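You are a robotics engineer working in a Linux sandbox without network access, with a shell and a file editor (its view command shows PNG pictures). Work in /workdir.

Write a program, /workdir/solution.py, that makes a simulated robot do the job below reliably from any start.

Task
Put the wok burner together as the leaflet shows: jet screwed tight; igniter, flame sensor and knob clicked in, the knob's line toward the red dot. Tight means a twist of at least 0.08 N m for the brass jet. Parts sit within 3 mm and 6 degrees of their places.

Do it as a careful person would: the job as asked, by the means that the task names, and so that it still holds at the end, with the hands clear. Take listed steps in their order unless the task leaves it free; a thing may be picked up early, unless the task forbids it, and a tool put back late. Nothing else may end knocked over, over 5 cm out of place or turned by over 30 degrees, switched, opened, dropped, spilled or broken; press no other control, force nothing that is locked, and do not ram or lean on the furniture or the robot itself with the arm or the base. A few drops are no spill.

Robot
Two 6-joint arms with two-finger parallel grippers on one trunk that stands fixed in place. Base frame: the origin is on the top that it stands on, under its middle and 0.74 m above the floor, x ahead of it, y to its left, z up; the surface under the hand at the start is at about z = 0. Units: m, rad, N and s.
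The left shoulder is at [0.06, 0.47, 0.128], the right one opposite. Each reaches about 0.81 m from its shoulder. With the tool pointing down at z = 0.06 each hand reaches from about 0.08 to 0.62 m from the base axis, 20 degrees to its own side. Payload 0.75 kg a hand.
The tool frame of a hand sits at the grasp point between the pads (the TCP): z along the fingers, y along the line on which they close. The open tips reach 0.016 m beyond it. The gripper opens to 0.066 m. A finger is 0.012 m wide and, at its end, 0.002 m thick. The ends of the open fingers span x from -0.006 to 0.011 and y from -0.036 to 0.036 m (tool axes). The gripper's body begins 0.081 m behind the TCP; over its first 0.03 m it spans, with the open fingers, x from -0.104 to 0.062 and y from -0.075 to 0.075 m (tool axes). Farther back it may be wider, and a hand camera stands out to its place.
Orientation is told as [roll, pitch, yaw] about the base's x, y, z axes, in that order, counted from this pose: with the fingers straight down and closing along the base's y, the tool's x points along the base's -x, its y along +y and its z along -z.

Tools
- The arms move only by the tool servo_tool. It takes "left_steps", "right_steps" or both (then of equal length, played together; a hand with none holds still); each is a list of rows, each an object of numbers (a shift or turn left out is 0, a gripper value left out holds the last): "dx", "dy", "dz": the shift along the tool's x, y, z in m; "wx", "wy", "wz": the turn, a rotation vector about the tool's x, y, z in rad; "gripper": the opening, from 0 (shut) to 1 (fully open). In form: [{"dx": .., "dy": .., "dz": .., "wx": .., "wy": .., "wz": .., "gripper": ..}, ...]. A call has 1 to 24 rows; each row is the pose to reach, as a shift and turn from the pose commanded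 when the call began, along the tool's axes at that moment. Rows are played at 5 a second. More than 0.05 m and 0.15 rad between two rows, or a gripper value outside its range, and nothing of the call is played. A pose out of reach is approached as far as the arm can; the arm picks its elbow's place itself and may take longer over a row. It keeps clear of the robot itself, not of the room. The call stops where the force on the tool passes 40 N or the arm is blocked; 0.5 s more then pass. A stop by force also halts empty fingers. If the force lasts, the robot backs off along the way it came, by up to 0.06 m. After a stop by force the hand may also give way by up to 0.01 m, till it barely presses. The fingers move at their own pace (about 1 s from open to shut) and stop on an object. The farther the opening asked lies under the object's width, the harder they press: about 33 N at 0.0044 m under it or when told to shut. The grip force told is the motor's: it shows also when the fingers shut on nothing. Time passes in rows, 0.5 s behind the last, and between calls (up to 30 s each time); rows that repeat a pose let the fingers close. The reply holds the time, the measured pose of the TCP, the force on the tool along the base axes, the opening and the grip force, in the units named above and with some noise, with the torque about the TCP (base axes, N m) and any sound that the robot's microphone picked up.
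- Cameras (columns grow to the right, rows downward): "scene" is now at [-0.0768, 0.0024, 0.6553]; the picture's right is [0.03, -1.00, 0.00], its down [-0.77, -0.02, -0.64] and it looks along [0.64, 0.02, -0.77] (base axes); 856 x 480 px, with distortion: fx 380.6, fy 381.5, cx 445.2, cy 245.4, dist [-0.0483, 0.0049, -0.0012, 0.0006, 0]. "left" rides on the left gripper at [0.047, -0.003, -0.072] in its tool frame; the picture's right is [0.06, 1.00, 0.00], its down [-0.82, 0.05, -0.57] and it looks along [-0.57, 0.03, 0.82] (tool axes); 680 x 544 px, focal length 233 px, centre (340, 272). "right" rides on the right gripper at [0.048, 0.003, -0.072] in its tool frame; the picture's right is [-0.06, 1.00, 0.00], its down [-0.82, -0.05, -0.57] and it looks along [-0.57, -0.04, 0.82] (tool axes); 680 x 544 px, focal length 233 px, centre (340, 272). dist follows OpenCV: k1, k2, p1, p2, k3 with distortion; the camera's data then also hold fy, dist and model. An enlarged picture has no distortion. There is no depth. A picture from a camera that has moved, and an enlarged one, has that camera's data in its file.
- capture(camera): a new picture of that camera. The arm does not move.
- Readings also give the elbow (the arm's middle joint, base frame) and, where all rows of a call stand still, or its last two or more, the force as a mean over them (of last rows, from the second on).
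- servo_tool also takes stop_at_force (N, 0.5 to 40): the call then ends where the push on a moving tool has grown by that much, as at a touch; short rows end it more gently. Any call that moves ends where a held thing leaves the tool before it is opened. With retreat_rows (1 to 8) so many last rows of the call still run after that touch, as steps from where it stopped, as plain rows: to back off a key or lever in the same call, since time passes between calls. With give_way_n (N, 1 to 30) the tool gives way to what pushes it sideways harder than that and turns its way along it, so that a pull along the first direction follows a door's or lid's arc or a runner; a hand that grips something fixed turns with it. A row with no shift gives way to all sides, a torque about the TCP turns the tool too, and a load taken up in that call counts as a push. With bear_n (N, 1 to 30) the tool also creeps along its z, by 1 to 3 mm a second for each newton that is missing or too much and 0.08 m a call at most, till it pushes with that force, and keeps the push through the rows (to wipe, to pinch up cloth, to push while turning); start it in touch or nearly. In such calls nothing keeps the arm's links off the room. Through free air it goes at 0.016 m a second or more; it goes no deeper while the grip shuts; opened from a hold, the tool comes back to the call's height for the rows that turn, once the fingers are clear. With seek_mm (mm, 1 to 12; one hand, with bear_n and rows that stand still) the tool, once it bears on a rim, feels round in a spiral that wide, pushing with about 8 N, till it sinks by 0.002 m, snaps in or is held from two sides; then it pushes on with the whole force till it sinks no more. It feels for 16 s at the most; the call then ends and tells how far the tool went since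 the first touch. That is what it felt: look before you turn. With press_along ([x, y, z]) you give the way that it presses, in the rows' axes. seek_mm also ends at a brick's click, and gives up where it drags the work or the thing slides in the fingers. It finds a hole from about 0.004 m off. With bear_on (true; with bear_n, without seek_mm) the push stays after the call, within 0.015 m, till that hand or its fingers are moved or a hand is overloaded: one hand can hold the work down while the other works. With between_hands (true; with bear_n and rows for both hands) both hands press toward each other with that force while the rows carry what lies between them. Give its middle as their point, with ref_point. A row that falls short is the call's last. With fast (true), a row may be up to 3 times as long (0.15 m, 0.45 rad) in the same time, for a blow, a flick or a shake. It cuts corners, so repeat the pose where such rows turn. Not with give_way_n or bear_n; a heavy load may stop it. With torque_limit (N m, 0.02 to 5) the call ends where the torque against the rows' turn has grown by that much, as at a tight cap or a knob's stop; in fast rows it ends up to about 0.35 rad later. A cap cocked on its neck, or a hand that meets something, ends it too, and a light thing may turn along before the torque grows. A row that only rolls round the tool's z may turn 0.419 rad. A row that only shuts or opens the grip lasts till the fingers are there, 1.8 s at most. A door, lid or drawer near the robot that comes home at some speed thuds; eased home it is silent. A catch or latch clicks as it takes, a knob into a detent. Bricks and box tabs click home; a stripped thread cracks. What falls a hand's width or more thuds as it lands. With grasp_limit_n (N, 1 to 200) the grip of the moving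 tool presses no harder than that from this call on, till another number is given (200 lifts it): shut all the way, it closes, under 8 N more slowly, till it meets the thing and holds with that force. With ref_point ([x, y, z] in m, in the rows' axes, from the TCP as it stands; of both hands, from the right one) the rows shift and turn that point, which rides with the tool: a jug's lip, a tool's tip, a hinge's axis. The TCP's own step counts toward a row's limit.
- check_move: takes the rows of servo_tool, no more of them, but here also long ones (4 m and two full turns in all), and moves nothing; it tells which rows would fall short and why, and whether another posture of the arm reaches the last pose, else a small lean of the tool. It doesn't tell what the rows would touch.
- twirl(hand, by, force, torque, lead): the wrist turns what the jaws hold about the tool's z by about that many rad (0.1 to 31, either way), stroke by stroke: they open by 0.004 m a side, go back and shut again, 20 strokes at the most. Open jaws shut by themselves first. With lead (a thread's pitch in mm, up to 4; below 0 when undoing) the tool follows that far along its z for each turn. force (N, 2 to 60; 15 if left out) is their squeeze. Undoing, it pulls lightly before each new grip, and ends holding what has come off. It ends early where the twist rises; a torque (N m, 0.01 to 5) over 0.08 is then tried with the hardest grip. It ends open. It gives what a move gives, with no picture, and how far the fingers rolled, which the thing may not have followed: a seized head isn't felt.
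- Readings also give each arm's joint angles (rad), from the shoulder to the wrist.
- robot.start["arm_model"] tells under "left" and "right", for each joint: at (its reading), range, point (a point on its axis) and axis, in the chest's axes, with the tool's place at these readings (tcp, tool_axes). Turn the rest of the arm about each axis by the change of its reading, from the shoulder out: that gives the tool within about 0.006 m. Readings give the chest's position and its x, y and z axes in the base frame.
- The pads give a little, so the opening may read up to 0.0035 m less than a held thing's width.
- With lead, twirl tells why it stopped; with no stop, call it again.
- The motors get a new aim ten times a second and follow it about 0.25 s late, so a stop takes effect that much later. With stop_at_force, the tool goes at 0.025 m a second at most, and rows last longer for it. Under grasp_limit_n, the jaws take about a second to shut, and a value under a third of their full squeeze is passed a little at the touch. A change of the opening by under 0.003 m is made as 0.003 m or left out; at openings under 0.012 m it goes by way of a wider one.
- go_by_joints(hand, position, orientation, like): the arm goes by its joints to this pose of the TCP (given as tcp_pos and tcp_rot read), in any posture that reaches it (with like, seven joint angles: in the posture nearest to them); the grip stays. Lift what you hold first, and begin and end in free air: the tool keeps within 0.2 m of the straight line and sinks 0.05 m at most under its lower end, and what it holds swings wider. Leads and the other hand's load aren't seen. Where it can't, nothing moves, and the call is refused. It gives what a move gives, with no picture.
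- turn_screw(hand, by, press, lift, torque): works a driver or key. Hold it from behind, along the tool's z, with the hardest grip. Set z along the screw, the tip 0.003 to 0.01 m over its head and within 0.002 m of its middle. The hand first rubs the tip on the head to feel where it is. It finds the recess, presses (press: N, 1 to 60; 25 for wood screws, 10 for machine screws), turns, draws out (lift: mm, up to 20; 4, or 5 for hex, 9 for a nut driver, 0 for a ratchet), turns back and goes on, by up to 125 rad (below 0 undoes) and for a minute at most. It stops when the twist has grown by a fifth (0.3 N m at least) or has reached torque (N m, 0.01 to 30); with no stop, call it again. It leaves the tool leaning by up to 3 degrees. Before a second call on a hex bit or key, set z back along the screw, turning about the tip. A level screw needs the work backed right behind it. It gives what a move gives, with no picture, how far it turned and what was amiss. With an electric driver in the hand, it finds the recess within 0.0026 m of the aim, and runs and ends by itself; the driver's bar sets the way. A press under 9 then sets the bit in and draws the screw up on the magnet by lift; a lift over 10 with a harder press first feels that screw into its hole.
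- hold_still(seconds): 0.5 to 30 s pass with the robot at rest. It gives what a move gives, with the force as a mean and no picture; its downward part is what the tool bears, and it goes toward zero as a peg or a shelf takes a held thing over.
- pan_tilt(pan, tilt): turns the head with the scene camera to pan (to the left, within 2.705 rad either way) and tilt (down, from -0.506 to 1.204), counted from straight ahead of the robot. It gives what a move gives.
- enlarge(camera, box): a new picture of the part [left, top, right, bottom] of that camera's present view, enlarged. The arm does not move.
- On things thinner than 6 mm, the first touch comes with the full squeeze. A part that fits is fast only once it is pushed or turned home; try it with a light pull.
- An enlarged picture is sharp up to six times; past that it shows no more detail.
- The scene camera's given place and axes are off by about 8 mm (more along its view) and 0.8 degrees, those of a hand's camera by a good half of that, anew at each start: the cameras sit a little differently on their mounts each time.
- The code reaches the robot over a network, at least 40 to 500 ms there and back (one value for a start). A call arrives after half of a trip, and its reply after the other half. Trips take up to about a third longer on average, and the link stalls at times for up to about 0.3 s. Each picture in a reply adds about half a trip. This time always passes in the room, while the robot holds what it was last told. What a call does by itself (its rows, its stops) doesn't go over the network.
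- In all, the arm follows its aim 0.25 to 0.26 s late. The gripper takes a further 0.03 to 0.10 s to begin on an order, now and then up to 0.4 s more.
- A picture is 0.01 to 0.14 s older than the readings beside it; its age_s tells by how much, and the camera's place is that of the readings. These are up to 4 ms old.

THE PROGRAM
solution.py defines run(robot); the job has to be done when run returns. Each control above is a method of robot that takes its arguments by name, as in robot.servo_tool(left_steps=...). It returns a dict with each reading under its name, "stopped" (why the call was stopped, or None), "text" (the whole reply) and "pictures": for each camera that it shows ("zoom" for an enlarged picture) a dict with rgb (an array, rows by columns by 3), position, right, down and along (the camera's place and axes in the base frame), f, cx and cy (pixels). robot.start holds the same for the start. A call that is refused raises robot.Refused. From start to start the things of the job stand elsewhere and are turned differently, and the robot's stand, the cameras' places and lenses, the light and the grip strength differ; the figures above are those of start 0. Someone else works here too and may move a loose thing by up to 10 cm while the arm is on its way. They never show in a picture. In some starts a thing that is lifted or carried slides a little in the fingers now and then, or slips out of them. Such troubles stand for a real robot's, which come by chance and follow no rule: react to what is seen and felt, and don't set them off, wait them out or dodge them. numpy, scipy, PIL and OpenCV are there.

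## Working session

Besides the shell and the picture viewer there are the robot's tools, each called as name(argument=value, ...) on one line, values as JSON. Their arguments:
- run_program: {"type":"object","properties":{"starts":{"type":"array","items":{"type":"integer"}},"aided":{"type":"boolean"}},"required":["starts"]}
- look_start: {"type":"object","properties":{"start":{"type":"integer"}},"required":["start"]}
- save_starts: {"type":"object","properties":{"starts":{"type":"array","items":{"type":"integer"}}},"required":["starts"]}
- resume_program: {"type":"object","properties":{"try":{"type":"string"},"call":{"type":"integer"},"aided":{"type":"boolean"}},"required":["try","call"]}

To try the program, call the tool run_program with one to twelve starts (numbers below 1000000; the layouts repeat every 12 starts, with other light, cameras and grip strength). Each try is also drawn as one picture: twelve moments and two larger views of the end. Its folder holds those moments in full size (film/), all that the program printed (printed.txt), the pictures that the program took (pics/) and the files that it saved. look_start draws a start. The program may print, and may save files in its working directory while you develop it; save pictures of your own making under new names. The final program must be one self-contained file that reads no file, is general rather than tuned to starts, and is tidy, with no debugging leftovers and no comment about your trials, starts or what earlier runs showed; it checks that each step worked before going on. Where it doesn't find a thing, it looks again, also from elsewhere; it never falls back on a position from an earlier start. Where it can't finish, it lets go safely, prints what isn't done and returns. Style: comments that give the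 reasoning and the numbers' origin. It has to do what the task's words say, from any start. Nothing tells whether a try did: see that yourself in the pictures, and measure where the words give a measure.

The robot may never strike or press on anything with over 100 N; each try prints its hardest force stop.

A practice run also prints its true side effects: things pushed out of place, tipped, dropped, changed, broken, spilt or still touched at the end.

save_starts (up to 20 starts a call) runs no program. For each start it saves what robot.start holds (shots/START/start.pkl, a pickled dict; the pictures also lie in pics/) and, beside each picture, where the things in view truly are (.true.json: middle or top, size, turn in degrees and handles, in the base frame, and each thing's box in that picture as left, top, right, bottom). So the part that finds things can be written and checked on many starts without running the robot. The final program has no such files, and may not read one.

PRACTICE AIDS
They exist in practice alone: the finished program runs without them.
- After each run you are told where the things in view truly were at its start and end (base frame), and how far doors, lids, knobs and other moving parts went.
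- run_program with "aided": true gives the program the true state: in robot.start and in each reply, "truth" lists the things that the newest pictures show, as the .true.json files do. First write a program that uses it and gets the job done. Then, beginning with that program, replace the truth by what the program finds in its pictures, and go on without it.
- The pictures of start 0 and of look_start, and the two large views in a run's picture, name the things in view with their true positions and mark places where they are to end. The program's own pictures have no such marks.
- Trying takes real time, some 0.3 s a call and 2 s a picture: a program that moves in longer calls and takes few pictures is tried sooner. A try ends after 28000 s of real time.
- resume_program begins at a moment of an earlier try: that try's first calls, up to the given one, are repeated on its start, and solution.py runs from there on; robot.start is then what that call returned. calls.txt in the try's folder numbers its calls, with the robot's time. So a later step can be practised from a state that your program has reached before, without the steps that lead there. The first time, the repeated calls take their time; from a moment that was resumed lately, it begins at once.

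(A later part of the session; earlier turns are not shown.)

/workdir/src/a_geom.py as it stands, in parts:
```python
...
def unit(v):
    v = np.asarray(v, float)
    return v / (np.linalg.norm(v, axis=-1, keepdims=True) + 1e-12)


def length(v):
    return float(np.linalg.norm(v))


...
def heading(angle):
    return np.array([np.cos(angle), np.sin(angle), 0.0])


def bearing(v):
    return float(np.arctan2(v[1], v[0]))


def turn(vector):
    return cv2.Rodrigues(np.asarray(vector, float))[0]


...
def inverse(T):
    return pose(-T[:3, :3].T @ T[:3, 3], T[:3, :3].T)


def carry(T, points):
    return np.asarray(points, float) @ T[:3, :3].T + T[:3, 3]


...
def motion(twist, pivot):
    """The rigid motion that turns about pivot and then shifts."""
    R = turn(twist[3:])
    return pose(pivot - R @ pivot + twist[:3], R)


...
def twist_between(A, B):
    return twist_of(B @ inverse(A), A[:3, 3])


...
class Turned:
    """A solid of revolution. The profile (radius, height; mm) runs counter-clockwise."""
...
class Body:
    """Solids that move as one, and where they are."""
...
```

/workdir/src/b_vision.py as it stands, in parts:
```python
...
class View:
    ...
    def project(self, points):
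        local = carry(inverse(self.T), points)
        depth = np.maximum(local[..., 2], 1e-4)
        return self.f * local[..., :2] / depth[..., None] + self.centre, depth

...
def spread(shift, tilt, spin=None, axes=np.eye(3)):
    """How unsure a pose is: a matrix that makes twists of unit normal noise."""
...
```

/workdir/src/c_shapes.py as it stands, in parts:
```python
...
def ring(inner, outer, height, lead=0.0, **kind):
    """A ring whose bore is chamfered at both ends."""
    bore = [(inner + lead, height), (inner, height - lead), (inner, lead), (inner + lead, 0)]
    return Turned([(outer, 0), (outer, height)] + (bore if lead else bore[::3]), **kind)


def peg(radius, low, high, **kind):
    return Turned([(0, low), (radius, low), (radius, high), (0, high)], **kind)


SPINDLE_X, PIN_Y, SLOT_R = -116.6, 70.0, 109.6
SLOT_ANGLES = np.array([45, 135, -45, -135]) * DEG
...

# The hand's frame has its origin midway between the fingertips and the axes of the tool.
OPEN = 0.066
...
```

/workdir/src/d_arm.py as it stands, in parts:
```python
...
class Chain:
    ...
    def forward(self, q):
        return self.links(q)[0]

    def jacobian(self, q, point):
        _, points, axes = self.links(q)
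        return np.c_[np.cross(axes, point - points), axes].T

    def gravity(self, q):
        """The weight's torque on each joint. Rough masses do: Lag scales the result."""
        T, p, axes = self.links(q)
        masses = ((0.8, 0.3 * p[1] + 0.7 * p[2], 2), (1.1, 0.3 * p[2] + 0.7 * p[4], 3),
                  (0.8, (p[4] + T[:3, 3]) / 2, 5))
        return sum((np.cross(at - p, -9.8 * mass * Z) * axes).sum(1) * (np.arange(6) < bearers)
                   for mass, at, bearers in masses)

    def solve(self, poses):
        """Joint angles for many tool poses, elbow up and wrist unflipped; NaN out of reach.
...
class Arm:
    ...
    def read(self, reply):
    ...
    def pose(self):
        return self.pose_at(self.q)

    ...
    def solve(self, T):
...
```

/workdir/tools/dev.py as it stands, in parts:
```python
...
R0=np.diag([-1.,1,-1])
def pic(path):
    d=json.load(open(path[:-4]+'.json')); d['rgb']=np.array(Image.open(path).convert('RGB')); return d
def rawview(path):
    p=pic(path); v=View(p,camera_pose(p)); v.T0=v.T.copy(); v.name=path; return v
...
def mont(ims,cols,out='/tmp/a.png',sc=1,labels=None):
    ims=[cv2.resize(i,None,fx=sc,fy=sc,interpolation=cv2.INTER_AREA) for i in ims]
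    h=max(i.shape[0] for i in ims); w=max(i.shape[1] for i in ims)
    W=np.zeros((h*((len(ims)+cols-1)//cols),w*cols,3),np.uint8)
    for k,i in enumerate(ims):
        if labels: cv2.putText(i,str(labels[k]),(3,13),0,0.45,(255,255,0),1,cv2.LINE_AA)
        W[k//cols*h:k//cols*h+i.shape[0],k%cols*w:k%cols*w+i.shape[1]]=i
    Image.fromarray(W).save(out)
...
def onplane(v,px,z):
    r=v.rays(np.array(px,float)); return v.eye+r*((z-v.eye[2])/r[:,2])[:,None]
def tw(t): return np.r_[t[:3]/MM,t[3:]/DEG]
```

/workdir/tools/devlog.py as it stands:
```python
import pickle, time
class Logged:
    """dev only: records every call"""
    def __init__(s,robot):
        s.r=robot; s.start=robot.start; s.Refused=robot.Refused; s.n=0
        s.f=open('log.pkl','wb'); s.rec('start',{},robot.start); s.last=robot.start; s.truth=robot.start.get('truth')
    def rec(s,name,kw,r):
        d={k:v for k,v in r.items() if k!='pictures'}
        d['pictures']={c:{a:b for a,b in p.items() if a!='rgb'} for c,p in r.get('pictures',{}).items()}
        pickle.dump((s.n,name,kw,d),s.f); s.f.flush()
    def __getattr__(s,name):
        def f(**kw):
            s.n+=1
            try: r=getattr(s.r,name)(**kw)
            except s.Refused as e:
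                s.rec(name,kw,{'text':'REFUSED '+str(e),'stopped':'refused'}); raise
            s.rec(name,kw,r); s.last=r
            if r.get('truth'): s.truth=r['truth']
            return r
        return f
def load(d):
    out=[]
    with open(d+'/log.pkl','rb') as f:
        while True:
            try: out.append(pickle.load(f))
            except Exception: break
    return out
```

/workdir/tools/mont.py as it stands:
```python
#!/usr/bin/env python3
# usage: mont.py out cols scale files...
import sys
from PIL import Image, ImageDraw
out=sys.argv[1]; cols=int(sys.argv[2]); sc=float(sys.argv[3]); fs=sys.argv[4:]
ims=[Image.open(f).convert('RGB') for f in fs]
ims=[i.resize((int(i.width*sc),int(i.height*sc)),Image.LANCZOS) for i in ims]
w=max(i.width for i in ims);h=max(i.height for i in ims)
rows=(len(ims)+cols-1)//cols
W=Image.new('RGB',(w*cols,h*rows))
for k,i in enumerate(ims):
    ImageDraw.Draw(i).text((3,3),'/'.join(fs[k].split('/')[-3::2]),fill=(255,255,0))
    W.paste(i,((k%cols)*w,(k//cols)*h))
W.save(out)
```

View /tmp/a.png

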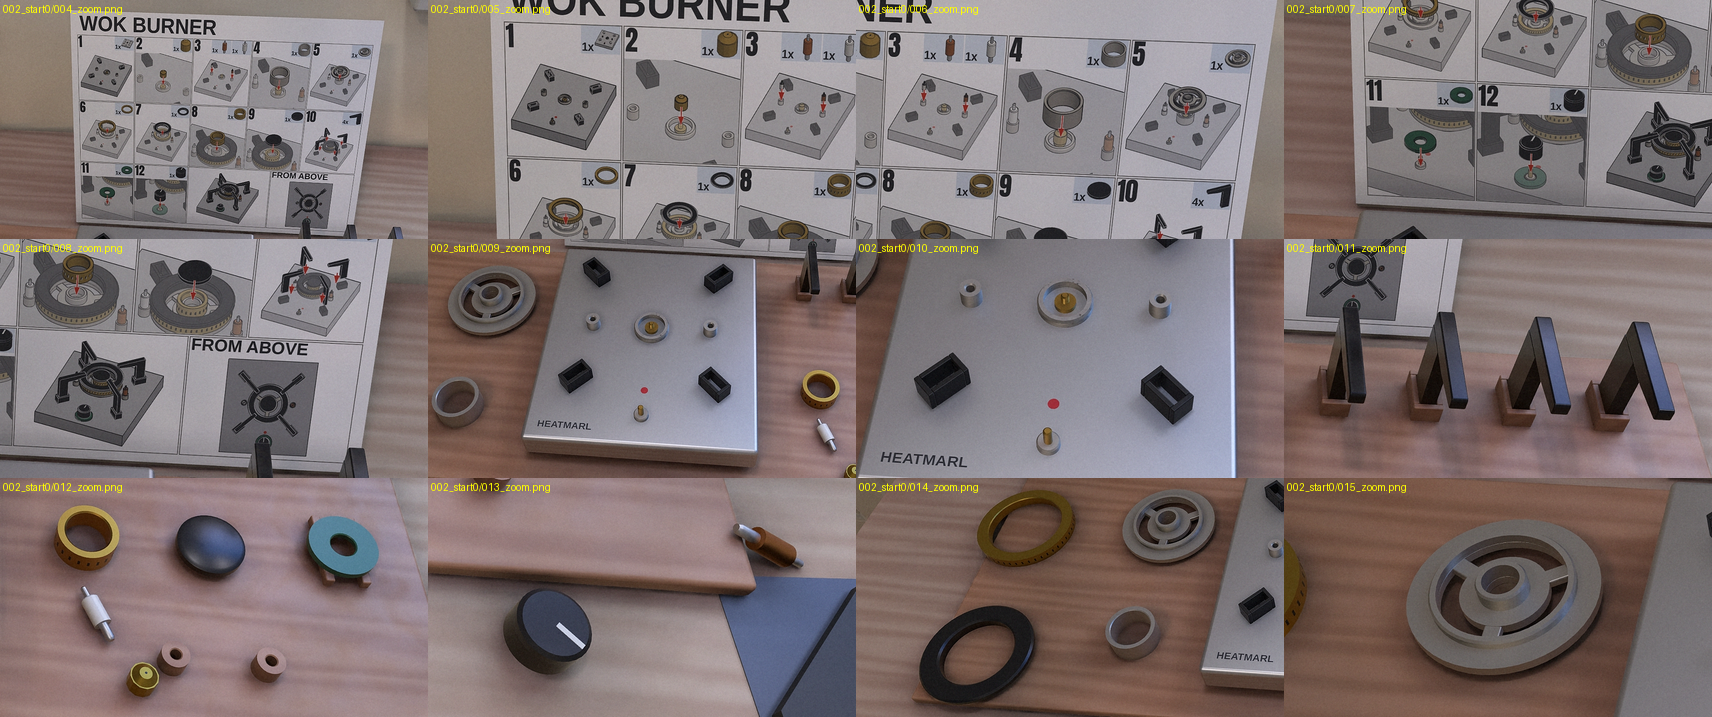

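View /tmp/b.png

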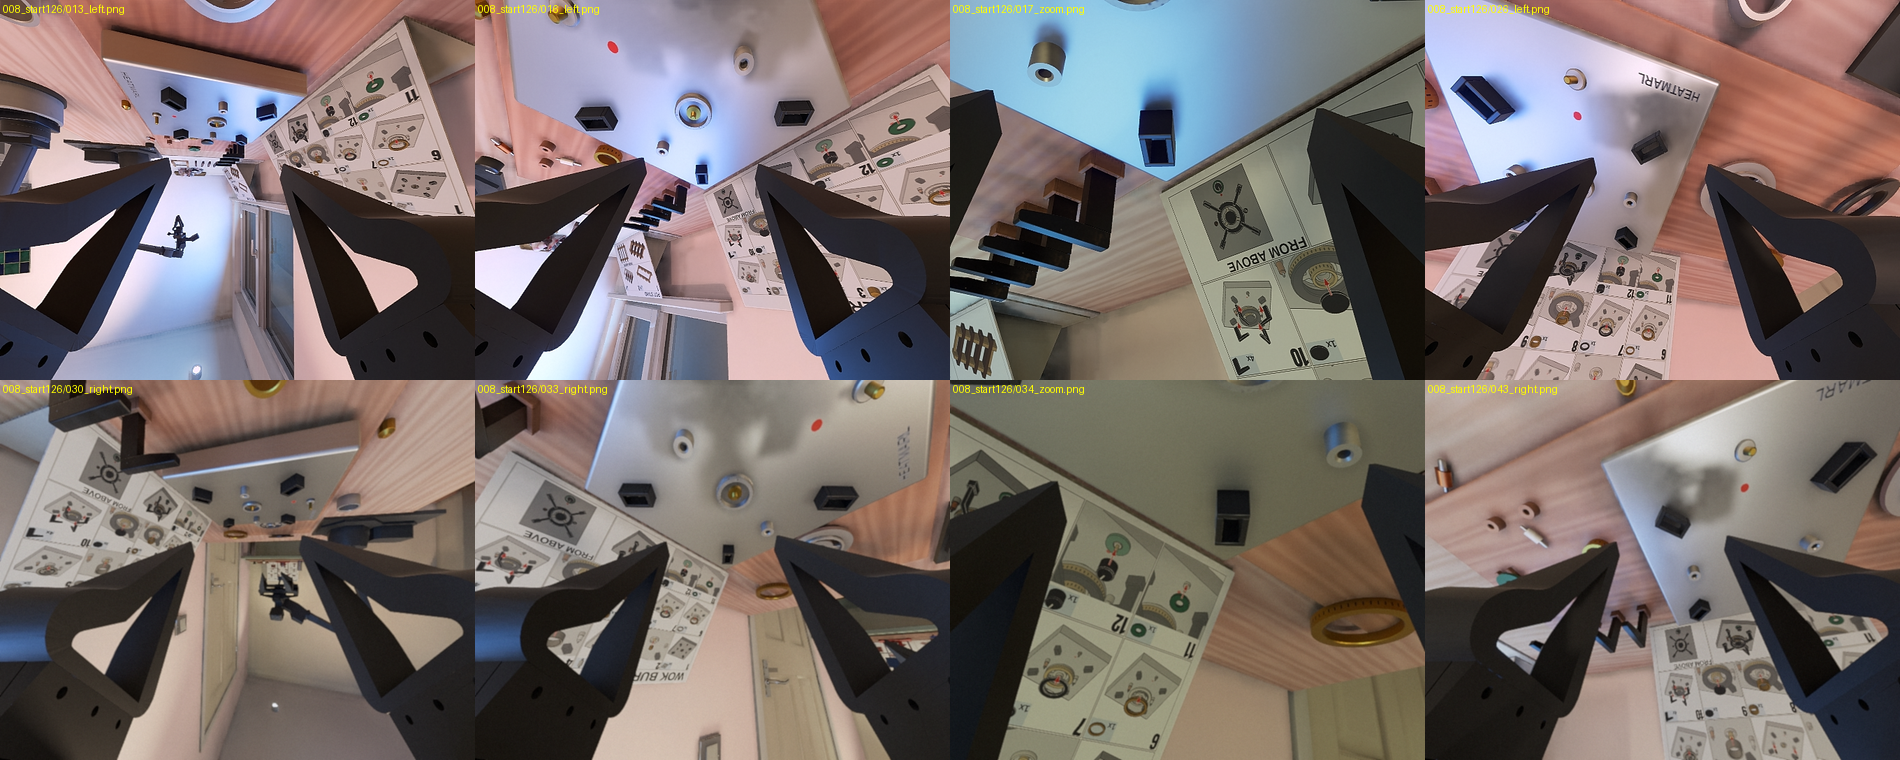

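```bash
cd /workdir && cat > /tmp/lag.py <<'E'
exec(open('/workdir/tools/dev.py').read())
class R: pass
def series(d,h):
    L=load(d); r=R(); r.start=L[0][3]; a=Arm(r,h); cmd=a.command; out=[]
    for n,name,kw,rep in L[1:]:
        if name=='go_by_joints' and kw['hand']==h:
            cmd=pose(kw['position'],Rotation.from_euler('xyz',kw['orientation']).as_matrix()@R0); rows=[cmd]
        elif name=='servo_tool' and h+'_steps' in kw:
            rows=[cmd@pose([s.get(k,0) for k in('dx','dy','dz')],turn([s.get(k,0) for k in('wx','wy','wz')])) for s in kw[h+'_steps']]; cmd=rows[-1]
        else: continue
        a.read(rep); out.append((n,a.chain.solve(np.array(rows)),a.q.copy(),a.chain.gravity(a.q),np.array(rep[h+'_joint angles'])[JOINTS],rep))
    return out,a
if __name__=='__main__':
  np.set_printoptions(precision=1,suppress=True,linewidth=200,formatter={'float':lambda x:'%6.1f'%x})
  for d in ['runs/008_start126','runs/008_start120']:
    for h in('left','right'):
        S,a=series(d,h); print(d,h)
        for p,s in zip(S,S[1:]):
            print(s[0],len(s[1]),'dc',np.clip((s[1][-1]-p[1][-1])*1e3,-99,99),'dq',np.clip((s[2]-p[2])*1e3,-99,99),'lead',(s[1][-1]-s[2])*1e3)
        print(S[3][3])
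E
python /tmp/lag.py
```

```text
runs/008_start126 left
11 18 dc [  99.0   86.1   99.0   99.0  -99.0  -99.0] dq [  99.0   57.8   99.0   99.0  -99.0  -99.0] lead [   7.5    3.9   -0.6   13.1   -5.3   -4.3]
13 12 dc [  99.0   99.0  -99.0  -99.0  -99.0   99.0] dq [  99.0   99.0  -99.0  -99.0  -99.0   99.0] lead [   5.2    0.8  -10.8   -8.8  -14.6    9.8]
16 2 dc [  -0.4   16.5   66.6   -6.3  -68.1    6.9] dq [   1.8   18.0   48.2  -14.1  -65.9   16.0] lead [   3.1   -0.7    7.7   -1.1  -16.8    0.7]
17 1 dc [  -7.2  -33.0    8.2   10.4   -2.6  -14.0] dq [  -4.0    0.8   13.2   10.7  -10.8  -18.0] lead [  -0.2  -34.5    2.7   -1.3   -8.6    4.7]
18 1 dc [   7.3   -2.3  -17.4   -7.8   16.7   11.9] dq [   1.1   -0.4   -0.8    2.0    4.6    4.0] lead [   6.0  -36.5  -14.0  -11.1    3.5   12.6]
19 1 dc [ -13.9   -2.0   -6.7    3.9   12.6  -13.2] dq [  -3.4   -1.2   -9.1   -9.1   16.9    3.0] lead [  -4.5  -37.3  -11.5    2.0   -0.8   -3.6]
20 1 dc [  -4.0   -4.1   -1.2    6.4  -15.2   -6.7] dq [  -5.0   -1.4   -3.9    3.0   -5.5   -9.0] lead [  -3.5  -40.1   -8.8    5.4  -10.5   -1.3]
21 1 dc [   8.8   -2.7   15.2    3.6   12.9   11.9] dq [   2.7   -4.3    5.1    2.3   -1.8   13.0] lead [   2.6  -38.6    1.3    6.8    4.2   -2.4]
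22 10 dc [  79.8   -6.8  -46.5   20.6   99.0   99.0] dq [  81.2  -10.9  -31.0   23.7   99.0   99.0] lead [   1.2  -34.5  -14.2    3.7    6.0    2.8]
24 19 dc [ -99.0  -99.0   99.0   99.0  -82.8  -99.0] dq [ -99.0  -99.0   99.0   99.0  -77.9  -99.0] lead [  -6.5  -21.2   -1.1    9.7    1.1   -4.6]
[   0.0    6.6    4.7    0.0    0.3    0.0]
runs/008_start126 right
25 21 dc [  99.0   99.0   99.0   99.0  -99.0  -99.0] dq [  99.0   99.0   99.0   99.0  -99.0  -99.0] lead [   4.5    1.9    6.3   17.4   -9.3  -13.0]
27 11 dc [  99.0   99.0  -99.0  -99.0   99.0   99.0] dq [  99.0   99.0  -99.0  -99.0   99.0   99.0] lead [   3.2   -3.2  -23.9   -6.5   10.3    2.2]
30 1 dc [  -6.6  -50.9   99.0   -5.4  -78.3    7.1] dq [  -0.2    4.9   59.8   -6.5  -51.2    3.0] lead [  -3.1  -59.1   15.3   -5.4  -16.8    6.3]
31 1 dc [  -0.7   -9.8    9.5    0.0   -6.7    3.6] dq [  -0.6  -18.7   27.3   -4.2  -22.8    9.0] lead [  -3.2  -50.1   -2.6   -1.2   -0.8    0.9]
32 1 dc [  -0.0   54.2  -40.9   11.0   28.6  -17.1] dq [  -0.5    8.8  -26.8    8.9   26.3  -12.0] lead [  -2.7   -4.7  -16.6    1.0    1.6   -4.2]
33 1 dc [  -0.9   14.6  -29.0   -7.9   13.8   11.0] dq [  -1.7   15.0  -27.7   -2.2   14.3    2.0] lead [  -1.9   -5.2  -17.9   -4.8    1.1    4.8]
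34 1 dc [   0.0  -44.9   26.3    0.0  -15.9    0.0] dq [   0.0   -3.6   15.4   -5.0  -12.3    3.0] lead [  -2.0  -46.4   -7.0    0.3   -2.5    1.8]
35 1 dc [  -0.0   44.0  -29.2    7.8   16.1  -11.6] dq [   0.1    2.8  -20.6    5.1   13.5  -10.0] lead [  -2.1   -5.2  -15.6    3.0    0.1    0.2]
36 10 dc [  56.8   26.8  -84.7   99.0   99.0   99.0] dq [  50.1   27.4  -87.2   99.0   99.0   99.0] lead [   4.6   -5.9  -13.2   -0.7   -1.6    8.6]
38 21 dc [ -99.0  -99.0   99.0   99.0  -99.0  -99.0] dq [ -99.0  -99.0   99.0   99.0  -99.0  -99.0] lead [  -0.8  -33.2    8.0   12.7  -13.6   -7.7]
[   0.0   10.5    4.9    0.1    0.3    0.0]
runs/008_start120 left
11 19 dc [  99.0   36.1   99.0   99.0  -99.0  -99.0] dq [  99.0   14.7   99.0   99.0  -99.0  -99.0] lead [   1.3    0.9    7.7   17.7   -5.7  -13.6]
13 11 dc [  99.0   99.0  -99.0  -99.0  -95.3   99.0] dq [  99.0   99.0  -99.0  -99.0  -99.0   99.0] lead [   8.3    0.3  -19.5  -13.1   -1.5   14.4]
16 2 dc [   3.7   18.8   72.4  -11.4  -53.9   13.5] dq [  10.0   21.1   51.1  -21.3  -47.9   23.0] lead [   2.0   -2.0    1.8   -3.2   -7.4    4.9]
17 1 dc [  -7.0  -35.7  -26.7   13.7   -5.1  -24.7] dq [   0.2   -0.5   -3.8    2.1  -12.7   -9.0] lead [  -5.1  -37.2  -21.1    8.5    0.2  -10.8]
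18 1 dc [  -3.4   -1.4   -1.8    5.4   13.5   20.1] dq [  -6.0   -1.8   -5.5   10.3    6.9    7.0] lead [  -2.6  -36.8  -17.4    3.5    6.8    2.3]
19 1 dc [  -4.2   -3.5   -2.7  -11.2    8.9  -30.7] dq [  -3.9   -2.7   -3.9   -8.0   10.6  -19.0] lead [  -2.9  -37.6  -16.3    0.3    5.2   -9.4]
20 1 dc [  -0.0   -0.9   23.9   13.5   -9.3   19.2] dq [  -1.8   -2.3    5.7    7.0    1.9   12.0] lead [  -1.1  -36.3    2.0    6.8   -5.9   -2.2]
21 1 dc [   6.2   35.3  -22.9    0.0   -3.5  -19.3] dq [   6.1    1.4   -2.0    3.0  -10.8  -10.0] lead [  -1.1   -2.3  -18.9    3.8    1.4  -11.5]
22 10 dc [  69.9    2.7  -47.0   73.1   99.0   99.0] dq [  68.5    5.3  -53.9   72.3   99.0   99.0] lead [   0.4   -5.0  -12.1    4.5    3.8   -0.0]
24 18 dc [ -99.0  -99.0   99.0   99.0  -99.0  -99.0] dq [ -99.0  -99.0   99.0   99.0  -99.0  -99.0] lead [  -6.6  -18.3    3.2   16.3   -0.7  -15.3]
[   0.0    7.4    4.7    0.1    0.3    0.0]
runs/008_start120 right
25 20 dc [  99.0   99.0   99.0   99.0  -99.0  -99.0] dq [  99.0   97.7   99.0   99.0  -99.0  -99.0] lead [   6.0    0.8    5.2   18.8   -8.6  -10.5]
27 9 dc [  99.0   99.0  -99.0  -99.0   99.0   99.0] dq [  99.0   99.0  -99.0  -99.0   99.0   99.0] lead [   5.3   -1.0  -24.3  -10.6    6.5   10.4]
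30 2 dc [   0.2   11.6   77.2   -9.4  -70.8   13.0] dq [   3.1   13.6   55.5  -17.4  -65.3   14.0] lead [   2.4   -3.1   -2.6   -2.6    1.0    9.4]
31 1 dc [  -7.8  -41.7  -29.2   12.9   17.7    0.0] dq [  -1.3    0.1  -15.5    4.6   19.4   10.0] lead [  -4.2  -44.9  -16.3    5.7   -0.7   -0.6]
32 1 dc [  -1.5   -1.9   25.6    1.7   -9.8  -20.5] dq [  -2.9   -4.6   11.6    2.0  -10.8  -10.0] lead [  -2.7  -42.2   -2.4    5.5    0.4  -11.1]
33 1 dc [  -0.7   51.1  -45.8    1.5   20.6   -3.9] dq [  -0.6   10.1  -26.1    4.8   14.3  -12.0] lead [  -2.8   -1.2  -22.1    2.1    6.7   -3.0]
34 1 dc [  -0.0    1.2   -1.3  -11.5    3.7   18.1] dq [   0.1    6.2   -9.5   -7.0   10.7   12.0] lead [  -2.8   -6.2  -13.9   -2.4   -0.2    3.1]
35 1 dc [   0.0  -41.2   23.3   10.6   -8.4  -14.5] dq [  -2.0   -4.9   13.2    9.0   -7.7   -9.0] lead [  -0.8  -42.5   -3.7   -0.8   -1.0   -2.3]
36 11 dc [  64.3   46.4  -75.3   99.0   99.0   99.0] dq [  61.9   11.2  -66.0   99.0   99.0   99.0] lead [   1.6   -7.3  -13.0    4.2    4.6    3.2]
38 19 dc [ -99.0  -99.0   99.0   99.0  -99.0  -99.0] dq [ -99.0  -99.0   99.0   99.0  -99.0  -99.0] lead [  -2.3  -24.1    1.9    9.8   -6.8   -5.9]
[   0.0    9.2    4.9    0.1    0.3    0.0]
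```

```bash
cd /workdir && cat > /tmp/k.py <<'E'
__name__='x'
exec(open('/tmp/lag.py').read())
np.set_printoptions(precision=2,suppress=True,linewidth=200)
D=[]
for d in sorted(glob.glob('runs/00[78]*')):
    for h in('left','right'):
        S,a=series(d,h); rows=[]
        for s in S:
            J=a.chain.jacobian(s[2],a.chain.forward(s[2])[:3,3]); tau=J.T@np.r_[s[5][h+'_ft_force'],s[5][h+'_torque']]
            rows.append(np.c_[tau,s[1][-1]-s[2],s[3]])
        D.append(np.array(rows))
A=np.vstack(D)
for j in range(6):
    M=np.c_[A[:,j,1],A[:,j,2],np.ones(len(A))]; c=np.linalg.lstsq(M,A[:,j,0],rcond=None)[0]
    print(j,c,np.std(M@c-A[:,j,0]),np.std(A[:,j,0]))
print(S[3][5]['text'])
print(a.chain.low,a.chain.high)
E
python /tmp/k.py; python tools/mont.py /tmp/a.png 2 1 runs/007_start131/pics/00[69]_zoom.png runs/008_start129/pics/009_zoom.png runs/008_start123/pics/009_zoom.png
```

```text
0 [-17.91   0.    -0.14] 0.48243297955078956 0.4872842635483974
1 [-20.94   0.14  -0.96] 1.3807234795239582 1.4836785368116328
2 [-279.25   -0.48    0.64] 1.7181689404394516 3.0840008449237586
3 [-5.42 -1.01  0.05] 0.14513936002332595 0.23747133812137267
4 [88.96  2.29 -0.38] 1.853892995156701 1.9464016798403985
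5 [ 0.12  0.   -0.01] 0.03382690440182132 0.033835858421730106
t: 39.8
left_tcp_pos: [0.3468, 0.3339, 0.1954]
left_tcp_rot: [-0.016, -0.951, -1.283]
left_ft_force: [8.4, -0.2, -0.7]
left_torque: [0.09, 0.0, -0.01]
left_width: 0.0659
left_gripper_force: 0.1
left_joint angles: [-0.086, -0.293, 0.0, 2.279, 1.037, 1.192, -1.812]
left_elbow: [0.03, 0.467, 0.432]
right_tcp_pos: [0.3686, 0.043, 0.1526]
right_tcp_rot: [0.002, -0.41, 0.799]
right_ft_force: [8.2, 17.7, 3.9]
right_torque: [-0.23, 0.2, -0.01]
right_width: 0.0659
right_gripper_force: 0.0
right_joint angles: [1.063, 0.614, 0.0, 0.967, -0.11, 1.166, 0.286]
right_elbow: [0.1681, -0.276, 0.339]
right joints allow a turn about the tool's z of: [2.618, -3.316]
chest position: [0.0001, -0.0, 0.1278]
chest axes: [[1.0, 0.0, 0.0], [0.0, 1.0, 0.0], [0.0, 0.0, 1.0]]
head pan, tilt: [0.002, 0.949]
[-3.05 -1.82  0.03 -3.05 -1.83 -3.05] [3.05 1.22 3.11 3.05 2.2  3.05]
```

View /tmp/a.png

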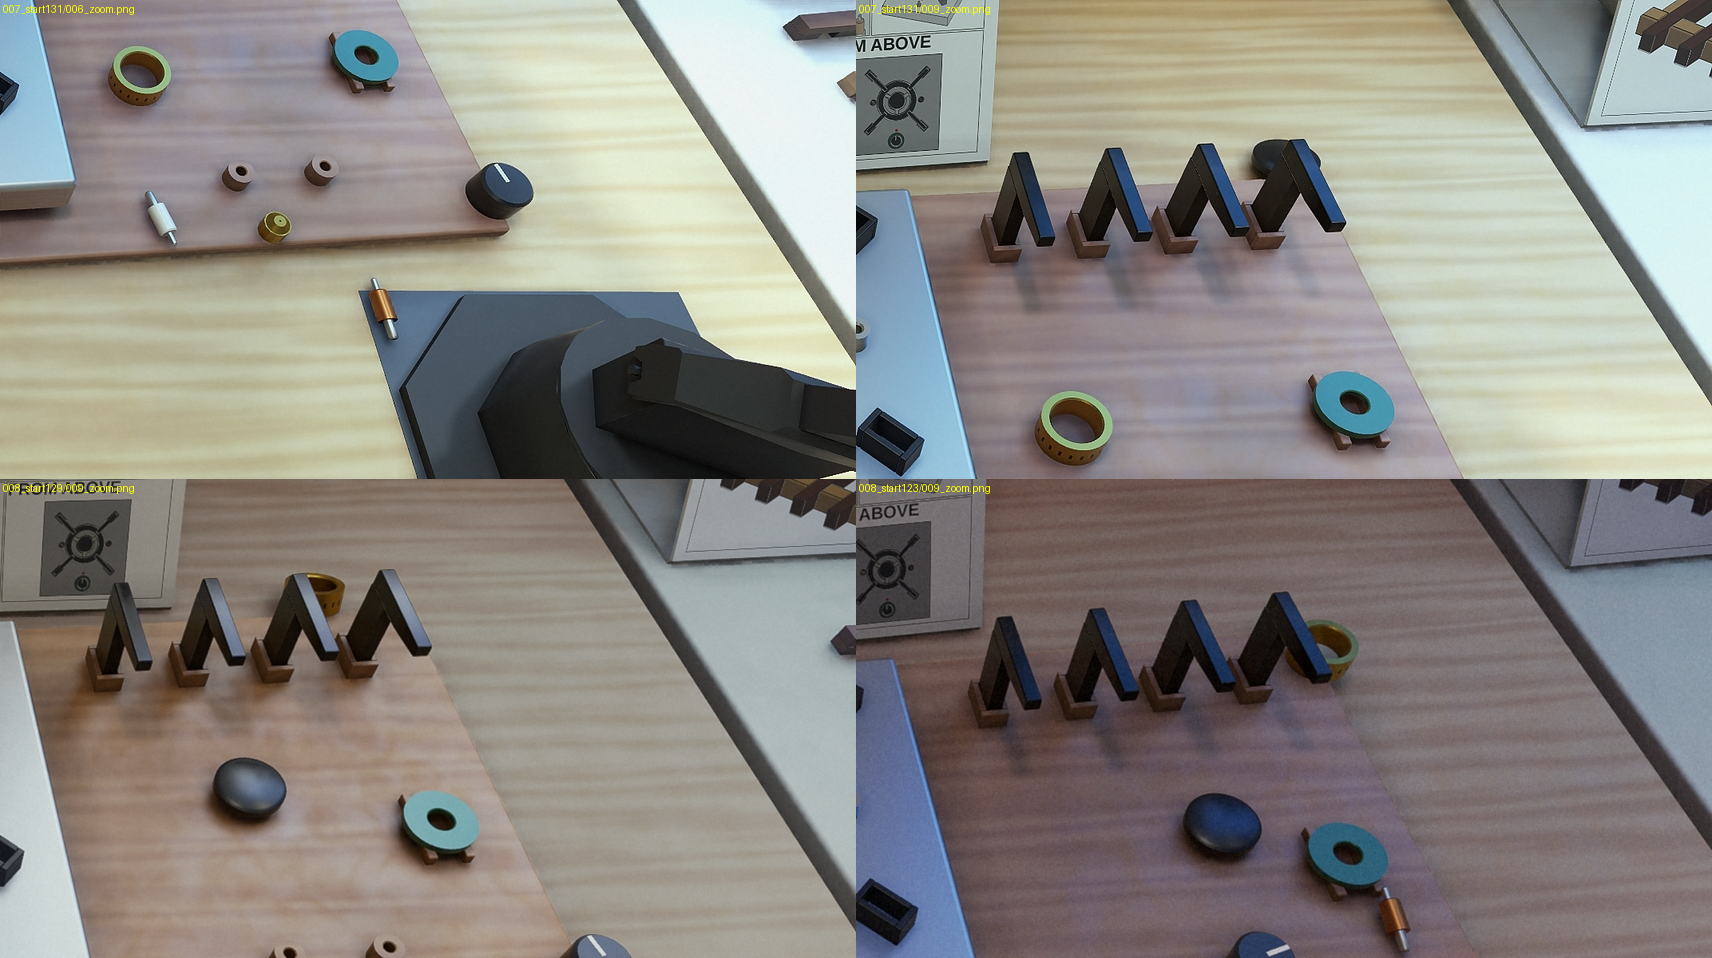

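```bash
cd /workdir && cat > /tmp/k.py <<'E'
__name__='x'
exec(open('/tmp/lag.py').read())
np.set_printoptions(precision=2,suppress=True,linewidth=200)
DD=[(series(d,h),h) for d in sorted(glob.glob('runs/00[78]*')) for h in('left','right')]
for mode in(0,1):
  M=[];F=[]
  for (S,a),h in DD:
        for s in S:
            J=a.chain.jacobian(s[2],a.chain.forward(s[2])[:3,3]); P=np.linalg.inv(J.T)[:3] if mode==0 else np.linalg.pinv(J[:3].T)
            M.append(np.c_[P*(s[1][-1]-s[2]),(P*s[3])[:,1:5]]); F.append(s[5][h+'_ft_force'])
  M=np.vstack(M);F=np.concatenate(F); c=np.linalg.lstsq(M,F,rcond=None)[0]; print(c,np.std((M@c-F).reshape(-1,3),axis=0),F.reshape(-1,3).std(0))
E
python /tmp/k.py
cat > /tmp/m.py <<'E'
exec(open('/workdir/tools/dev.py').read())
def tiles(d):
    L=load(d); B=[t for t in L[0][3]['truth'] if 'base' in t['name']][0]
    vs=[rawview(f) for f in sorted(glob.glob(d+'/pics/*zoom.png'))[:6]]
    yaw=(B['yaw']+90)*DEG; T=pose(np.array(B['centre'])+.022*heading(yaw)+[0,0,.021],turn(yaw*Z))
    f=Fit(vs,[Body(FITTINGS,T)],[],T[:3,3],spread(.012,.8*DEG,1.5*DEG),grain=.003)
    T2=f.M@T; f=Fit(vs,[Body(FITTINGS,T2)],[],T[:3,3],spread(.012,1*DEG,1.5*DEG),grain=.001,search=False); T2=f.M@T2
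    for v in vs: v.T=inverse(T2)@v.T
    return vs,T,T2,f,L
if __name__=='__main__':
  for d in sorted(glob.glob('runs/00[78]*'),key=lambda s:s[-3:]):
    vs,T,T2,f,L=tiles(d); print(d,round(f.support,2),tw(twist_between(T,T2)),tw(np.sqrt(np.diag(f.cover))))
  for t in L[0][3]['truth']: print(t)
E
python /tmp/m.py
```

```text
[ -68.49  -88.39 -110.7   -18.24   70.76   31.49   -0.15   -0.06    2.64    1.46] [2.57 3.81 2.19] [5.98 8.38 4.26]
[  -24.94   -95.27  -442.54  -155.48  -199.55 17375.4     -0.23    -0.44    -0.36    -4.5 ] [2.83 4.31 2.94] [5.98 8.38 4.26]
runs/008_start120 0.76 [ -3.57  -1.36 -20.36  -0.1   -0.03   0.63] [0.15 0.03 0.21 0.05 0.04 0.02]
runs/007_start121 0.75 [ -6.35  -2.02 -18.16   0.15   0.09   0.62] [0.14 0.03 0.18 0.05 0.04 0.02]
runs/008_start122 0.71 [-17.86  -6.77 -21.07   0.03   0.72  -0.03] [0.14 0.04 0.2  0.05 0.04 0.02]
runs/008_start123 0.71 [ -2.1   -7.86 -14.51  -1.27  -0.47   0.65] [0.14 0.03 0.19 0.05 0.04 0.02]
runs/008_start124 0.76 [ -0.83   8.38 -30.42   0.14   0.39   0.3 ] [0.15 0.03 0.21 0.05 0.04 0.02]
runs/008_start125 0.75 [  8.3   10.04 -14.66   0.51  -0.37  -0.38] [0.16 0.03 0.21 0.05 0.04 0.02]
runs/008_start126 0.72 [-13.73   9.13 -20.18   0.14   0.33  -0.11] [0.13 0.04 0.19 0.05 0.04 0.02]
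runs/008_start127 0.78 [  4.23  -5.08 -13.73  -0.64  -0.42  -0.04] [0.15 0.03 0.2  0.05 0.04 0.02]
runs/008_start128 0.76 [ -4.32   9.6  -23.83   0.38   0.23   0.78] [0.14 0.04 0.19 0.05 0.04 0.02]
runs/008_start129 0.71 [  2.81   2.05 -16.75   0.14  -0.3    0.15] [0.16 0.03 0.21 0.05 0.04 0.02]
runs/008_start130 0.79 [ -2.3    3.14 -19.63   0.58  -0.12  -0.23] [0.14 0.04 0.19 0.05 0.04 0.02]
runs/007_start131 0.77 [ -4.53  -4.14 -21.38   0.05  -0.29  -0.27] [0.12 0.03 0.18 0.05 0.04 0.02]
{'name': 'grey mixing tube', 'centre': [0.268, 0.142, 0.025], 'size': [0.052, 0.052, 0.026], 'yaw': -45.0, 'tilt': 0, 'foot_top_z': [0.012, 0.038]}
{'name': 'grey burner head', 'centre': [0.389, 0.184, 0.024], 'size': [0.112, 0.112, 0.024], 'yaw': -165.0, 'tilt': 0, 'foot_top_z': [0.012, 0.035]}
{'name': 'large brass flame ring', 'centre': [0.417, 0.337, 0.018], 'size': [0.112, 0.112, 0.013], 'yaw': 180.0, 'tilt': 0, 'foot_top_z': [0.012, 0.025]}
{'name': 'black cover ring', 'centre': [0.265, 0.359, 0.018], 'size': [0.116, 0.116, 0.012], 'yaw': 96.0, 'tilt': 0, 'foot_top_z': [0.012, 0.024]}
{'name': 'small brass crown', 'centre': [0.326, -0.237, 0.021], 'size': [0.042, 0.042, 0.018], 'yaw': -86.0, 'tilt': 0, 'foot_top_z': [0.012, 0.03]}
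{'name': 'black centre disc', 'centre': [0.561, -0.435, 0.009], 'size': [0.046, 0.046, 0.014], 'yaw': 59.0, 'tilt': 11, 'foot_top_z': [-0.004, 0.022]}
{'name': 'black pan support arm', 'centre': [0.455, -0.218, 0.051], 'size': [0.074, 0.01, 0.078], 'yaw': 4.0, 'tilt': 0, 'foot_top_z': [0.012, 0.09]}
{'name': 'black pan support arm', 'centre': [0.459, -0.278, 0.051], 'size': [0.074, 0.01, 0.078], 'yaw': 4.0, 'tilt': 0, 'foot_top_z': [0.012, 0.09]}
{'name': 'black pan support arm', 'centre': [0.463, -0.338, 0.051], 'size': [0.074, 0.01, 0.078], 'yaw': 4.0, 'tilt': 0, 'foot_top_z': [0.012, 0.09]}
{'name': 'black pan support arm', 'centre': [0.467, -0.398, 0.051], 'size': [0.074, 0.01, 0.078], 'yaw': 4.0, 'tilt': 0, 'foot_top_z': [0.012, 0.09]}
{'name': 'green bezel', 'centre': [0.343, -0.411, 0.022], 'size': [0.046, 0.046, 0.005], 'yaw': -86.0, 'tilt': 0, 'foot_top_z': [0.02, 0.025]}
{'name': 'brass jet', 'centre': [0.205, -0.309, 0.02], 'size': [0.018, 0.018, 0.017], 'yaw': 73.0, 'tilt': 0, 'foot_top_z': [0.012, 0.029]}
{'name': 'white igniter', 'centre': [0.212, -0.233, 0.018], 'size': [0.012, 0.012, 0.041], 'yaw': -43.0, 'tilt': 90, 'foot_top_z': [0.012, 0.024]}
{'name': 'copper flame sensor', 'centre': [0.154, -0.372, 0.006], 'size': [0.012, 0.012, 0.041], 'yaw': -178.0, 'tilt': 90, 'foot_top_z': [0.0, 0.012]}
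{'name': 'black control knob', 'centre': [0.232, -0.47, 0.023], 'size': [0.034, 0.034, 0.022], 'yaw': -76.0, 'tilt': 0, 'foot_top_z': [0.012, 0.034]}
{'name': 'steel burner base', 'centre': [0.346, -0.035, 0.044], 'size': [0.25, 0.275, 0.064], 'yaw': -86.0, 'tilt': 0, 'foot_top_z': [0.012, 0.076]}
```

```bash
cd /workdir && cat tools/ba.py; cat > /tmp/m2.py <<'E'
__name__='x'
exec(open('/tmp/m.py').read())
vs,T,T2,f,L=tiles('runs/007_start121')
def ortho(v,xr,yr,z,s):
    xs=np.arange(xr[1],xr[0],-1/s); ys=np.arange(yr[1],yr[0],-1/s)
    P=np.stack(np.broadcast_arrays(xs[:,None],ys[None],z),-1)*MM; px=v.project(P)[0].astype(np.float32)
    im=cv2.remap(v.rgb,px[...,0],px[...,1],cv2.INTER_CUBIC); return im
for name,k,px,z in [('plate near',1,[(1177-856,180),(1614-856,163)],0),('plate far',4,[(315,1148-958),(702,1135-958)],0),('plate low',1,[(1183-856,212),(1606-856,194)],-.045),
  ('board',0,[(480,226),(380,0),(0,246)],-.045),('board',2,[(538,753-479)],-.045),('board',5,[(1392-856,1175-958)],-.045),('leaflet',4,[(218,1126-958),(810,1126-958)],-.057),
  ('holders',0,[(213,162),(297,158)],-.031),('foot',0,[(360,286),(680,284)],-.057),('table',0,[(601,0),(856,372)],-.057),('table',2,[(408,0),(255,803-479)],-.057),('table',5,[(1240-856,980-958)],-.057)]:
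    print(name,(onplane(vs[k],px,z)/MM).round(1).tolist(), carry(T2,onplane(vs[k],px,z)).round(3).tolist() if name in('foot','table','leaflet') else '')
E
python /tmp/m2.py
```

```text
exec(open('/workdir/tools/dev.py').read())
def adjust(make,P,views,poses,free=None,reaches=(1.5,1,0.7,0.5,0.4,0.3,0.25,0.2,0.2),spacing=1.5*MM,blockers=None):
    """make(P)->solids; one object pose per view group. Nearest-point differences give the Jacobian."""
    from scipy.spatial import cKDTree
    free=free or list(P)
    for reach in reaches:
        n=len(free); N=n+6*len(views); H=np.diag(np.r_[np.full(n,3.),np.tile([1e4]*3+[100]*3,len(views))]); g=np.zeros(N); sup=[]
        base=make(P); pert=[make({**P,k:P[k]+0.002}) for k in free]
        for i,group in enumerate(views):
            b=Body(base,poses[i],spacing)
            pe=[Body(s,poses[i],spacing).edges(group[0].eye)[0] for s in pert]; trees=[cKDTree(p) for p in pe]
            for v in group:
                t=Trace(v,[b],blockers(v) if blockers else [],poses[i][:3,3])
                if len(t.points)<5: continue
                off,px,st=t.measure(reach*MM); w=st*st*np.exp(-.5*(off/px)**2)/px**2; sup.append((st*np.exp(-.5*(off/px)**2)).mean())
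                J=np.zeros((len(off),N)); J[:,n+6*i:n+6*i+6]=np.einsum('ni,nij->nj',t.normals,t.rates)
                for j in range(n):
                    d,ix=trees[j].query(t.points)
                    J[:,j]=np.where(d<0.02*MM,((v.project(pe[j][ix])[0]-t.pixels)*t.normals).sum(1)/0.002,0)
                H+=(J.T*w)@J; g+=(J.T*w)@off
        s=np.linalg.solve(H,g)
        for j,k in enumerate(free): P[k]+=s[j]
        for i in range(len(views)): poses[i]=motion(s[n+6*i:n+6*i+6],poses[i][:3,3])@poses[i]
    sd=np.sqrt(np.diag(np.linalg.inv(H)))
    print('support',np.round(sup,2)); print(', '.join('%s=%.2f(%.2f)'%(k,P[k],sd[j]) for j,k in enumerate(free)))
    return P
plate near [[-148.4, 124.5, 0.0], [-148.7, -124.1, 0.0]] 
plate far [[120.6, 125.1, 0.0], [121.3, -124.2, 0.0]] 
plate low [[-146.9, 126.1, -45.0], [-146.4, -128.2, -45.0]] 
board [[-185.6, -432.2, -45.0], [12.0, -436.1, -45.0], [-185.3, -94.4, -45.0]] 
board [[-185.1, 432.7, -45.0]] 
board [[156.3, 434.0, -45.0]] 
leaflet [[199.2, 202.0, -57.0], [181.0, -218.2, -57.0]] [[0.564, 0.189, -0.013], [0.565, -0.232, -0.014]]
holders [[-134.9, -252.7, -31.0], [-134.4, -313.6, -31.0]] 
foot [[-220.3, -339.5, -57.0], [-228.8, -560.2, -57.0]] [[0.17, -0.371, -0.014], [0.172, -0.592, -0.014]]
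table [[12.6, -628.7, -57.0], [-292.0, -642.6, -57.0]] [[0.416, -0.65, -0.015], [0.112, -0.677, -0.014]]
table [[77.2, 628.1, -57.0], [-208.1, 626.3, -57.0]] [[0.423, 0.609, -0.012], [0.138, 0.594, -0.011]]
table [[402.9, 625.5, -57.0]] [[0.748, 0.621, -0.012]]
```

```bash
cd /workdir && cat > /tmp/parts0.py <<'E'
PIN=[Turned([(0,0),(2,0),(3,1),(3,12.1),(6,12.1),(6,31.6),(1.9,31.6),(1.9,41),(0,41)])]
MOD={'tube':[ring(21.2,26,26,1)],'ring':[ring(43,56,13,1)],'crown':[ring(15.3,21,18,1)],'bezel':[ring(8.4,23,5,.7)],
'cover':[Turned([(38,0),(41,0),(42,1),(42,5.7),(58,5.7),(58,9.8),(56,11.8),(40,11.8),(38,9.8)])],
'head':[Turned([(10.8,0),(19.5,0),(20.5,1),(20.5,6.7),(26.1,6.7),(26.1,12.7),(15.1,12.7),(15.1,22),(14,23.1),(10.8,23.1)]),Turned([(37.8,6.7),(56,6.7),(56,12.7),(42.4,12.7),(42.4,17.4),(41.2,18.6),(37.8,18.6)])],
'disc':[Turned([(0,0),(13.5,0),(14.5,1),(14.5,5),(23,5),(23,9.5),(21,11),(12,13),(0,13.7)])],
'jet':[Turned([(3,0),(8.9,0),(8.9,13),(8,13),(4,17),(0,17),(0,10),(3,10)])],
'knob':[Turned([(3,0),(17,0),(17,20.1),(15,22.2),(0,22.2),(0,15),(3,15)])],'igniter':PIN,'sensor':PIN}
def kind_of(t):
    n=t['name']
    for k in('cover','support','base','tube','head','ring','crown','disc','bezel','jet','igniter','sensor','knob'):
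        if k in n: return k
E
cat > /tmp/m3.py <<'E'
__name__='x'
exec(open('/tmp/m.py').read()); exec(open('/tmp/parts0.py').read())
from scipy.optimize import least_squares
res={}; store={}
for d in sorted(glob.glob('runs/00[78]*'),key=lambda s:s[-3:]):
    vs,T,T2,f,L=tiles(d); Tt=T@pose((-.009,0,-.008))
    for v in vs: v.T=Tt@v.T
    obs=[]
    for t in [r for r in L if r[1]=='capture'][0][3]['truth']:
        k=kind_of(t)
        if k in MOD and t['tilt']==0:
            c=np.array(t['centre']); h=t['size'][2]; P=pose(c-Z*h/2)
            g=Fit(vs,[Body(MOD[k],P)],[],c,spread(.004,.5*DEG,.001),grain=.0015)
            if g.support>.6: obs.append((k,c,carry(g.M,c)))
    e=vs[0].eye
    def r(x):
        M=motion(x,e); return np.concatenate([np.cross(unit(carry(M,s)-carry(M,e)),c-carry(M,e)) for k,c,s in obs]+[x[3:5]*.3])*1e3
    s=least_squares(r,np.zeros(6),loss='soft_l1',x_scale=.01); M=motion(s.x,e); e2=carry(M,e)
    B=M@Tt; sc=(e2[2]-Tt[2,3])/(e2[2]-B[2,3]); o=e2+(B[:3,3]-e2)*sc
    print(d[-3:],len(obs),round(s.fun.std(),2),tw(s.x),'scale %.4f'%sc,carry(inverse(Tt),o)/MM)
    for k,c,p in obs: res.setdefault(k,[]).append(length(c-e2)/length(carry(M,p)-e2))
for k in res: print(k,len(res[k]),'%.4f %.4f'%(np.mean(res[k]),np.std(res[k])))
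E
python /tmp/m3.py
```

```text
120 9 0.2 [ 6.26 -0.67 -8.81 -0.   -0.    0.2 ] scale 0.9856 [-0.31  0.3   0.  ]
121 5 0.17 [ 5.56 -2.24 -8.22 -0.01 -0.01  0.26] scale 0.9866 [-0.3   0.11  0.  ]
122 8 0.14 [ 6.25 -1.01 -8.43  0.    0.04  0.24] scale 0.9857 [-0.93 -0.26  0.  ]
123 7 0.25 [ 6.23 -0.93 -9.27 -0.04  0.03  0.03] scale 0.9845 [-0.95 -0.65  0.  ]
124 7 0.18 [ 7.34 -0.22 -9.27 -0.02  0.02  0.09] scale 0.9848 [-0.29 -0.07  0.  ]
125 8 0.28 [ 7.81  4.73 -8.55 -0.05  0.09 -0.42] scale 0.9847 [-0.17 -0.06  0.  ]
126 8 0.23 [ 6.39  2.32 -8.89  0.02  0.04 -0.07] scale 0.9850 [-0.65  0.37  0.  ]
127 9 0.29 [ 6.91 -2.33 -8.15  0.01  0.02  0.35] scale 0.9863 [ 0.14 -0.1   0.  ]
128 7 0.26 [ 6.91  0.82 -8.38 -0.04  0.07  0.03] scale 0.9853 [-0.76 -0.25  0.  ]
129 6 0.12 [ 7.33 -0.57 -8.45 -0.02  0.02  0.11] scale 0.9859 [0.33 0.42 0.  ]
130 8 0.23 [ 5.73  2.75 -8.74 -0.02 -0.04 -0.23] scale 0.9862 [ 0.   -0.47  0.  ]
131 8 0.2 [ 6.27 -1.   -8.76  0.01  0.01  0.02] scale 0.9855 [-0.19 -0.24  0.  ]
tube 11 0.9965 0.0006
head 12 0.9988 0.0007
ring 9 0.9956 0.0011
cover 11 0.9970 0.0008
crown 9 0.9960 0.0013
disc 4 0.9952 0.0017
bezel 12 0.9926 0.0014
jet 11 0.9844 0.0034
knob 11 0.9904 0.0019
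```

```bash
cd /workdir && python - <<'E'
import re
s=open('src/c_shapes.py').read()
a=s.index('SPINDLE_X, PIN_Y'); b=s.index("# The hand's frame")
s=s[:a]+'''SPINDLE_X, DOT_X, PIN_Y, SLOT_R = -115.0, -84.0, 69.0, 108.0
SLOT_ANGLES = np.array([45, 135, -45, -135]) * DEG
FITTINGS = [
    peg(3.9, 0, 0.1, at=(DOT_X, 0)),
    Turned([(15.8, 0), (20.8, 0), (20.8, 5.1), (19.2, 6.7), (15.8, 6.7)]),
    Turned([(0, 0), (7.9, 0), (7.9, 3.8), (2.9, 3.8), (2.9, 10.8), (1.9, 11.8), (0, 11.8)]),
    Turned([(0, 0), (8.1, 0), (8.1, 4.3), (7, 5.3), (2.9, 5.3), (2.9, 17.5), (1.7, 18.7),
            (0, 18.7)], at=(SPINDLE_X, 0)),
    *(Turned([(3, 0), (8, 0), (8, 13.8), (4.1, 13.8), (3, 12.6)], at=(0, y))
      for y in (PIN_Y, -PIN_Y)),
    *(box(xs, ys, (0, 17.3), angle, creases=False) for angle in SLOT_ANGLES for xs, ys in (
        ((91.8, 95.6), (-9, 9)), ((120.4, 124.2), (-9, 9)),
        ((92.3, 123.7), (5.3, 9)), ((92.3, 123.7), (-9, -5.3))))]


'''+s[b:]
open('src/c_shapes.py','w').write(s)
s=open('/tmp/m.py').read().replace('.022*heading(yaw)+[0,0,.021]','.0125*heading(yaw)+[0,0,.013]'); open('/tmp/m.py','w').write(s)
E
python /tmp/m2.py; cat > /tmp/m4.py <<'E'
__name__='x'
exec(open('/tmp/m.py').read()); exec(open('/tmp/parts0.py').read())
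A=[]
for d in sorted(glob.glob('runs/00[78]*'),key=lambda s:s[-3:]):
    vs,T,T2,f,L=tiles(d); tr=[r for r in L if r[1]=='capture'][0][3]['truth']
    S=np.array([t['centre'] for t in tr if kind_of(t) in('support','bezel')]); yaw=bearing(S[0]-S[3])-np.pi/2
    A.append(carry(inverse(pose(T[:3,3],turn(yaw*Z))),S)/MM)
print(np.mean(A,0),np.std(A,0))
E
python /tmp/m4.py; python - <<'E'
exec(open('/workdir/tools/dev.py').read())
a=pic('/workdir/runs/002_start0/pics/011_zoom.png')['rgb']; b=pic('/workdir/runs/008_start126/pics/017_zoom.png')['rgb'][200:480,0:300]; c=pic('/workdir/runs/002_start0/pics/008_zoom.png')['rgb']; d=pic('/workdir/runs/008_start126/pics/030_right.png')['rgb'][0:160,60:300]
mont([a,cv2.resize(b,None,fx=1.7,fy=1.7),cv2.resize(c[0:240,400:760],None,fx=2,fy=2),cv2.resize(d,None,fx=3,fy=3)],2)
E
```

```text
plate near [[-146.3, 122.7, 0.0], [-146.6, -122.4, 0.0]] 
plate far [[118.9, 123.3, 0.0], [119.5, -122.5, 0.0]] 
plate low [[-144.5, 124.4, -45.0], [-144.0, -126.5, -45.0]] 
board [[-182.6, -426.5, -45.0], [12.3, -430.3, -45.0], [-182.4, -93.2, -45.0]] 
board [[-182.2, 426.9, -45.0]] 
board [[154.6, 428.2, -45.0]] 
leaflet [[197.1, 199.3, -57.0], [179.2, -215.4, -57.0]] [[0.556, 0.186, -0.004], [0.557, -0.229, -0.005]]
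holders [[-132.7, -249.3, -31.0], [-132.2, -309.4, -31.0]] 
foot [[-216.8, -335.1, -57.0], [-225.2, -552.9, -57.0]] [[0.167, -0.366, -0.005], [0.168, -0.584, -0.006]]
table [[13.0, -620.5, -57.0], [-287.6, -634.2, -57.0]] [[0.409, -0.641, -0.006], [0.11, -0.668, -0.006]]
table [[76.8, 619.9, -57.0], [-204.8, 618.1, -57.0]] [[0.416, 0.601, -0.003], [0.135, 0.586, -0.003]]
table [[398.1, 617.2, -57.0]] [[0.738, 0.613, -0.003]]
[[  83.14 -190.08   -6.  ]
 [  83.11 -250.03   -6.  ]
 [  83.25 -310.07   -6.  ]
 [  83.14 -370.19   -6.  ]
 [ -41.86 -375.17  -34.67]] [[0.75 0.3  0.  ]
 [0.7  0.37 0.  ]
 [0.75 0.29 0.  ]
 [0.75 0.29 0.  ]
 [0.85 0.43 0.47]]
```

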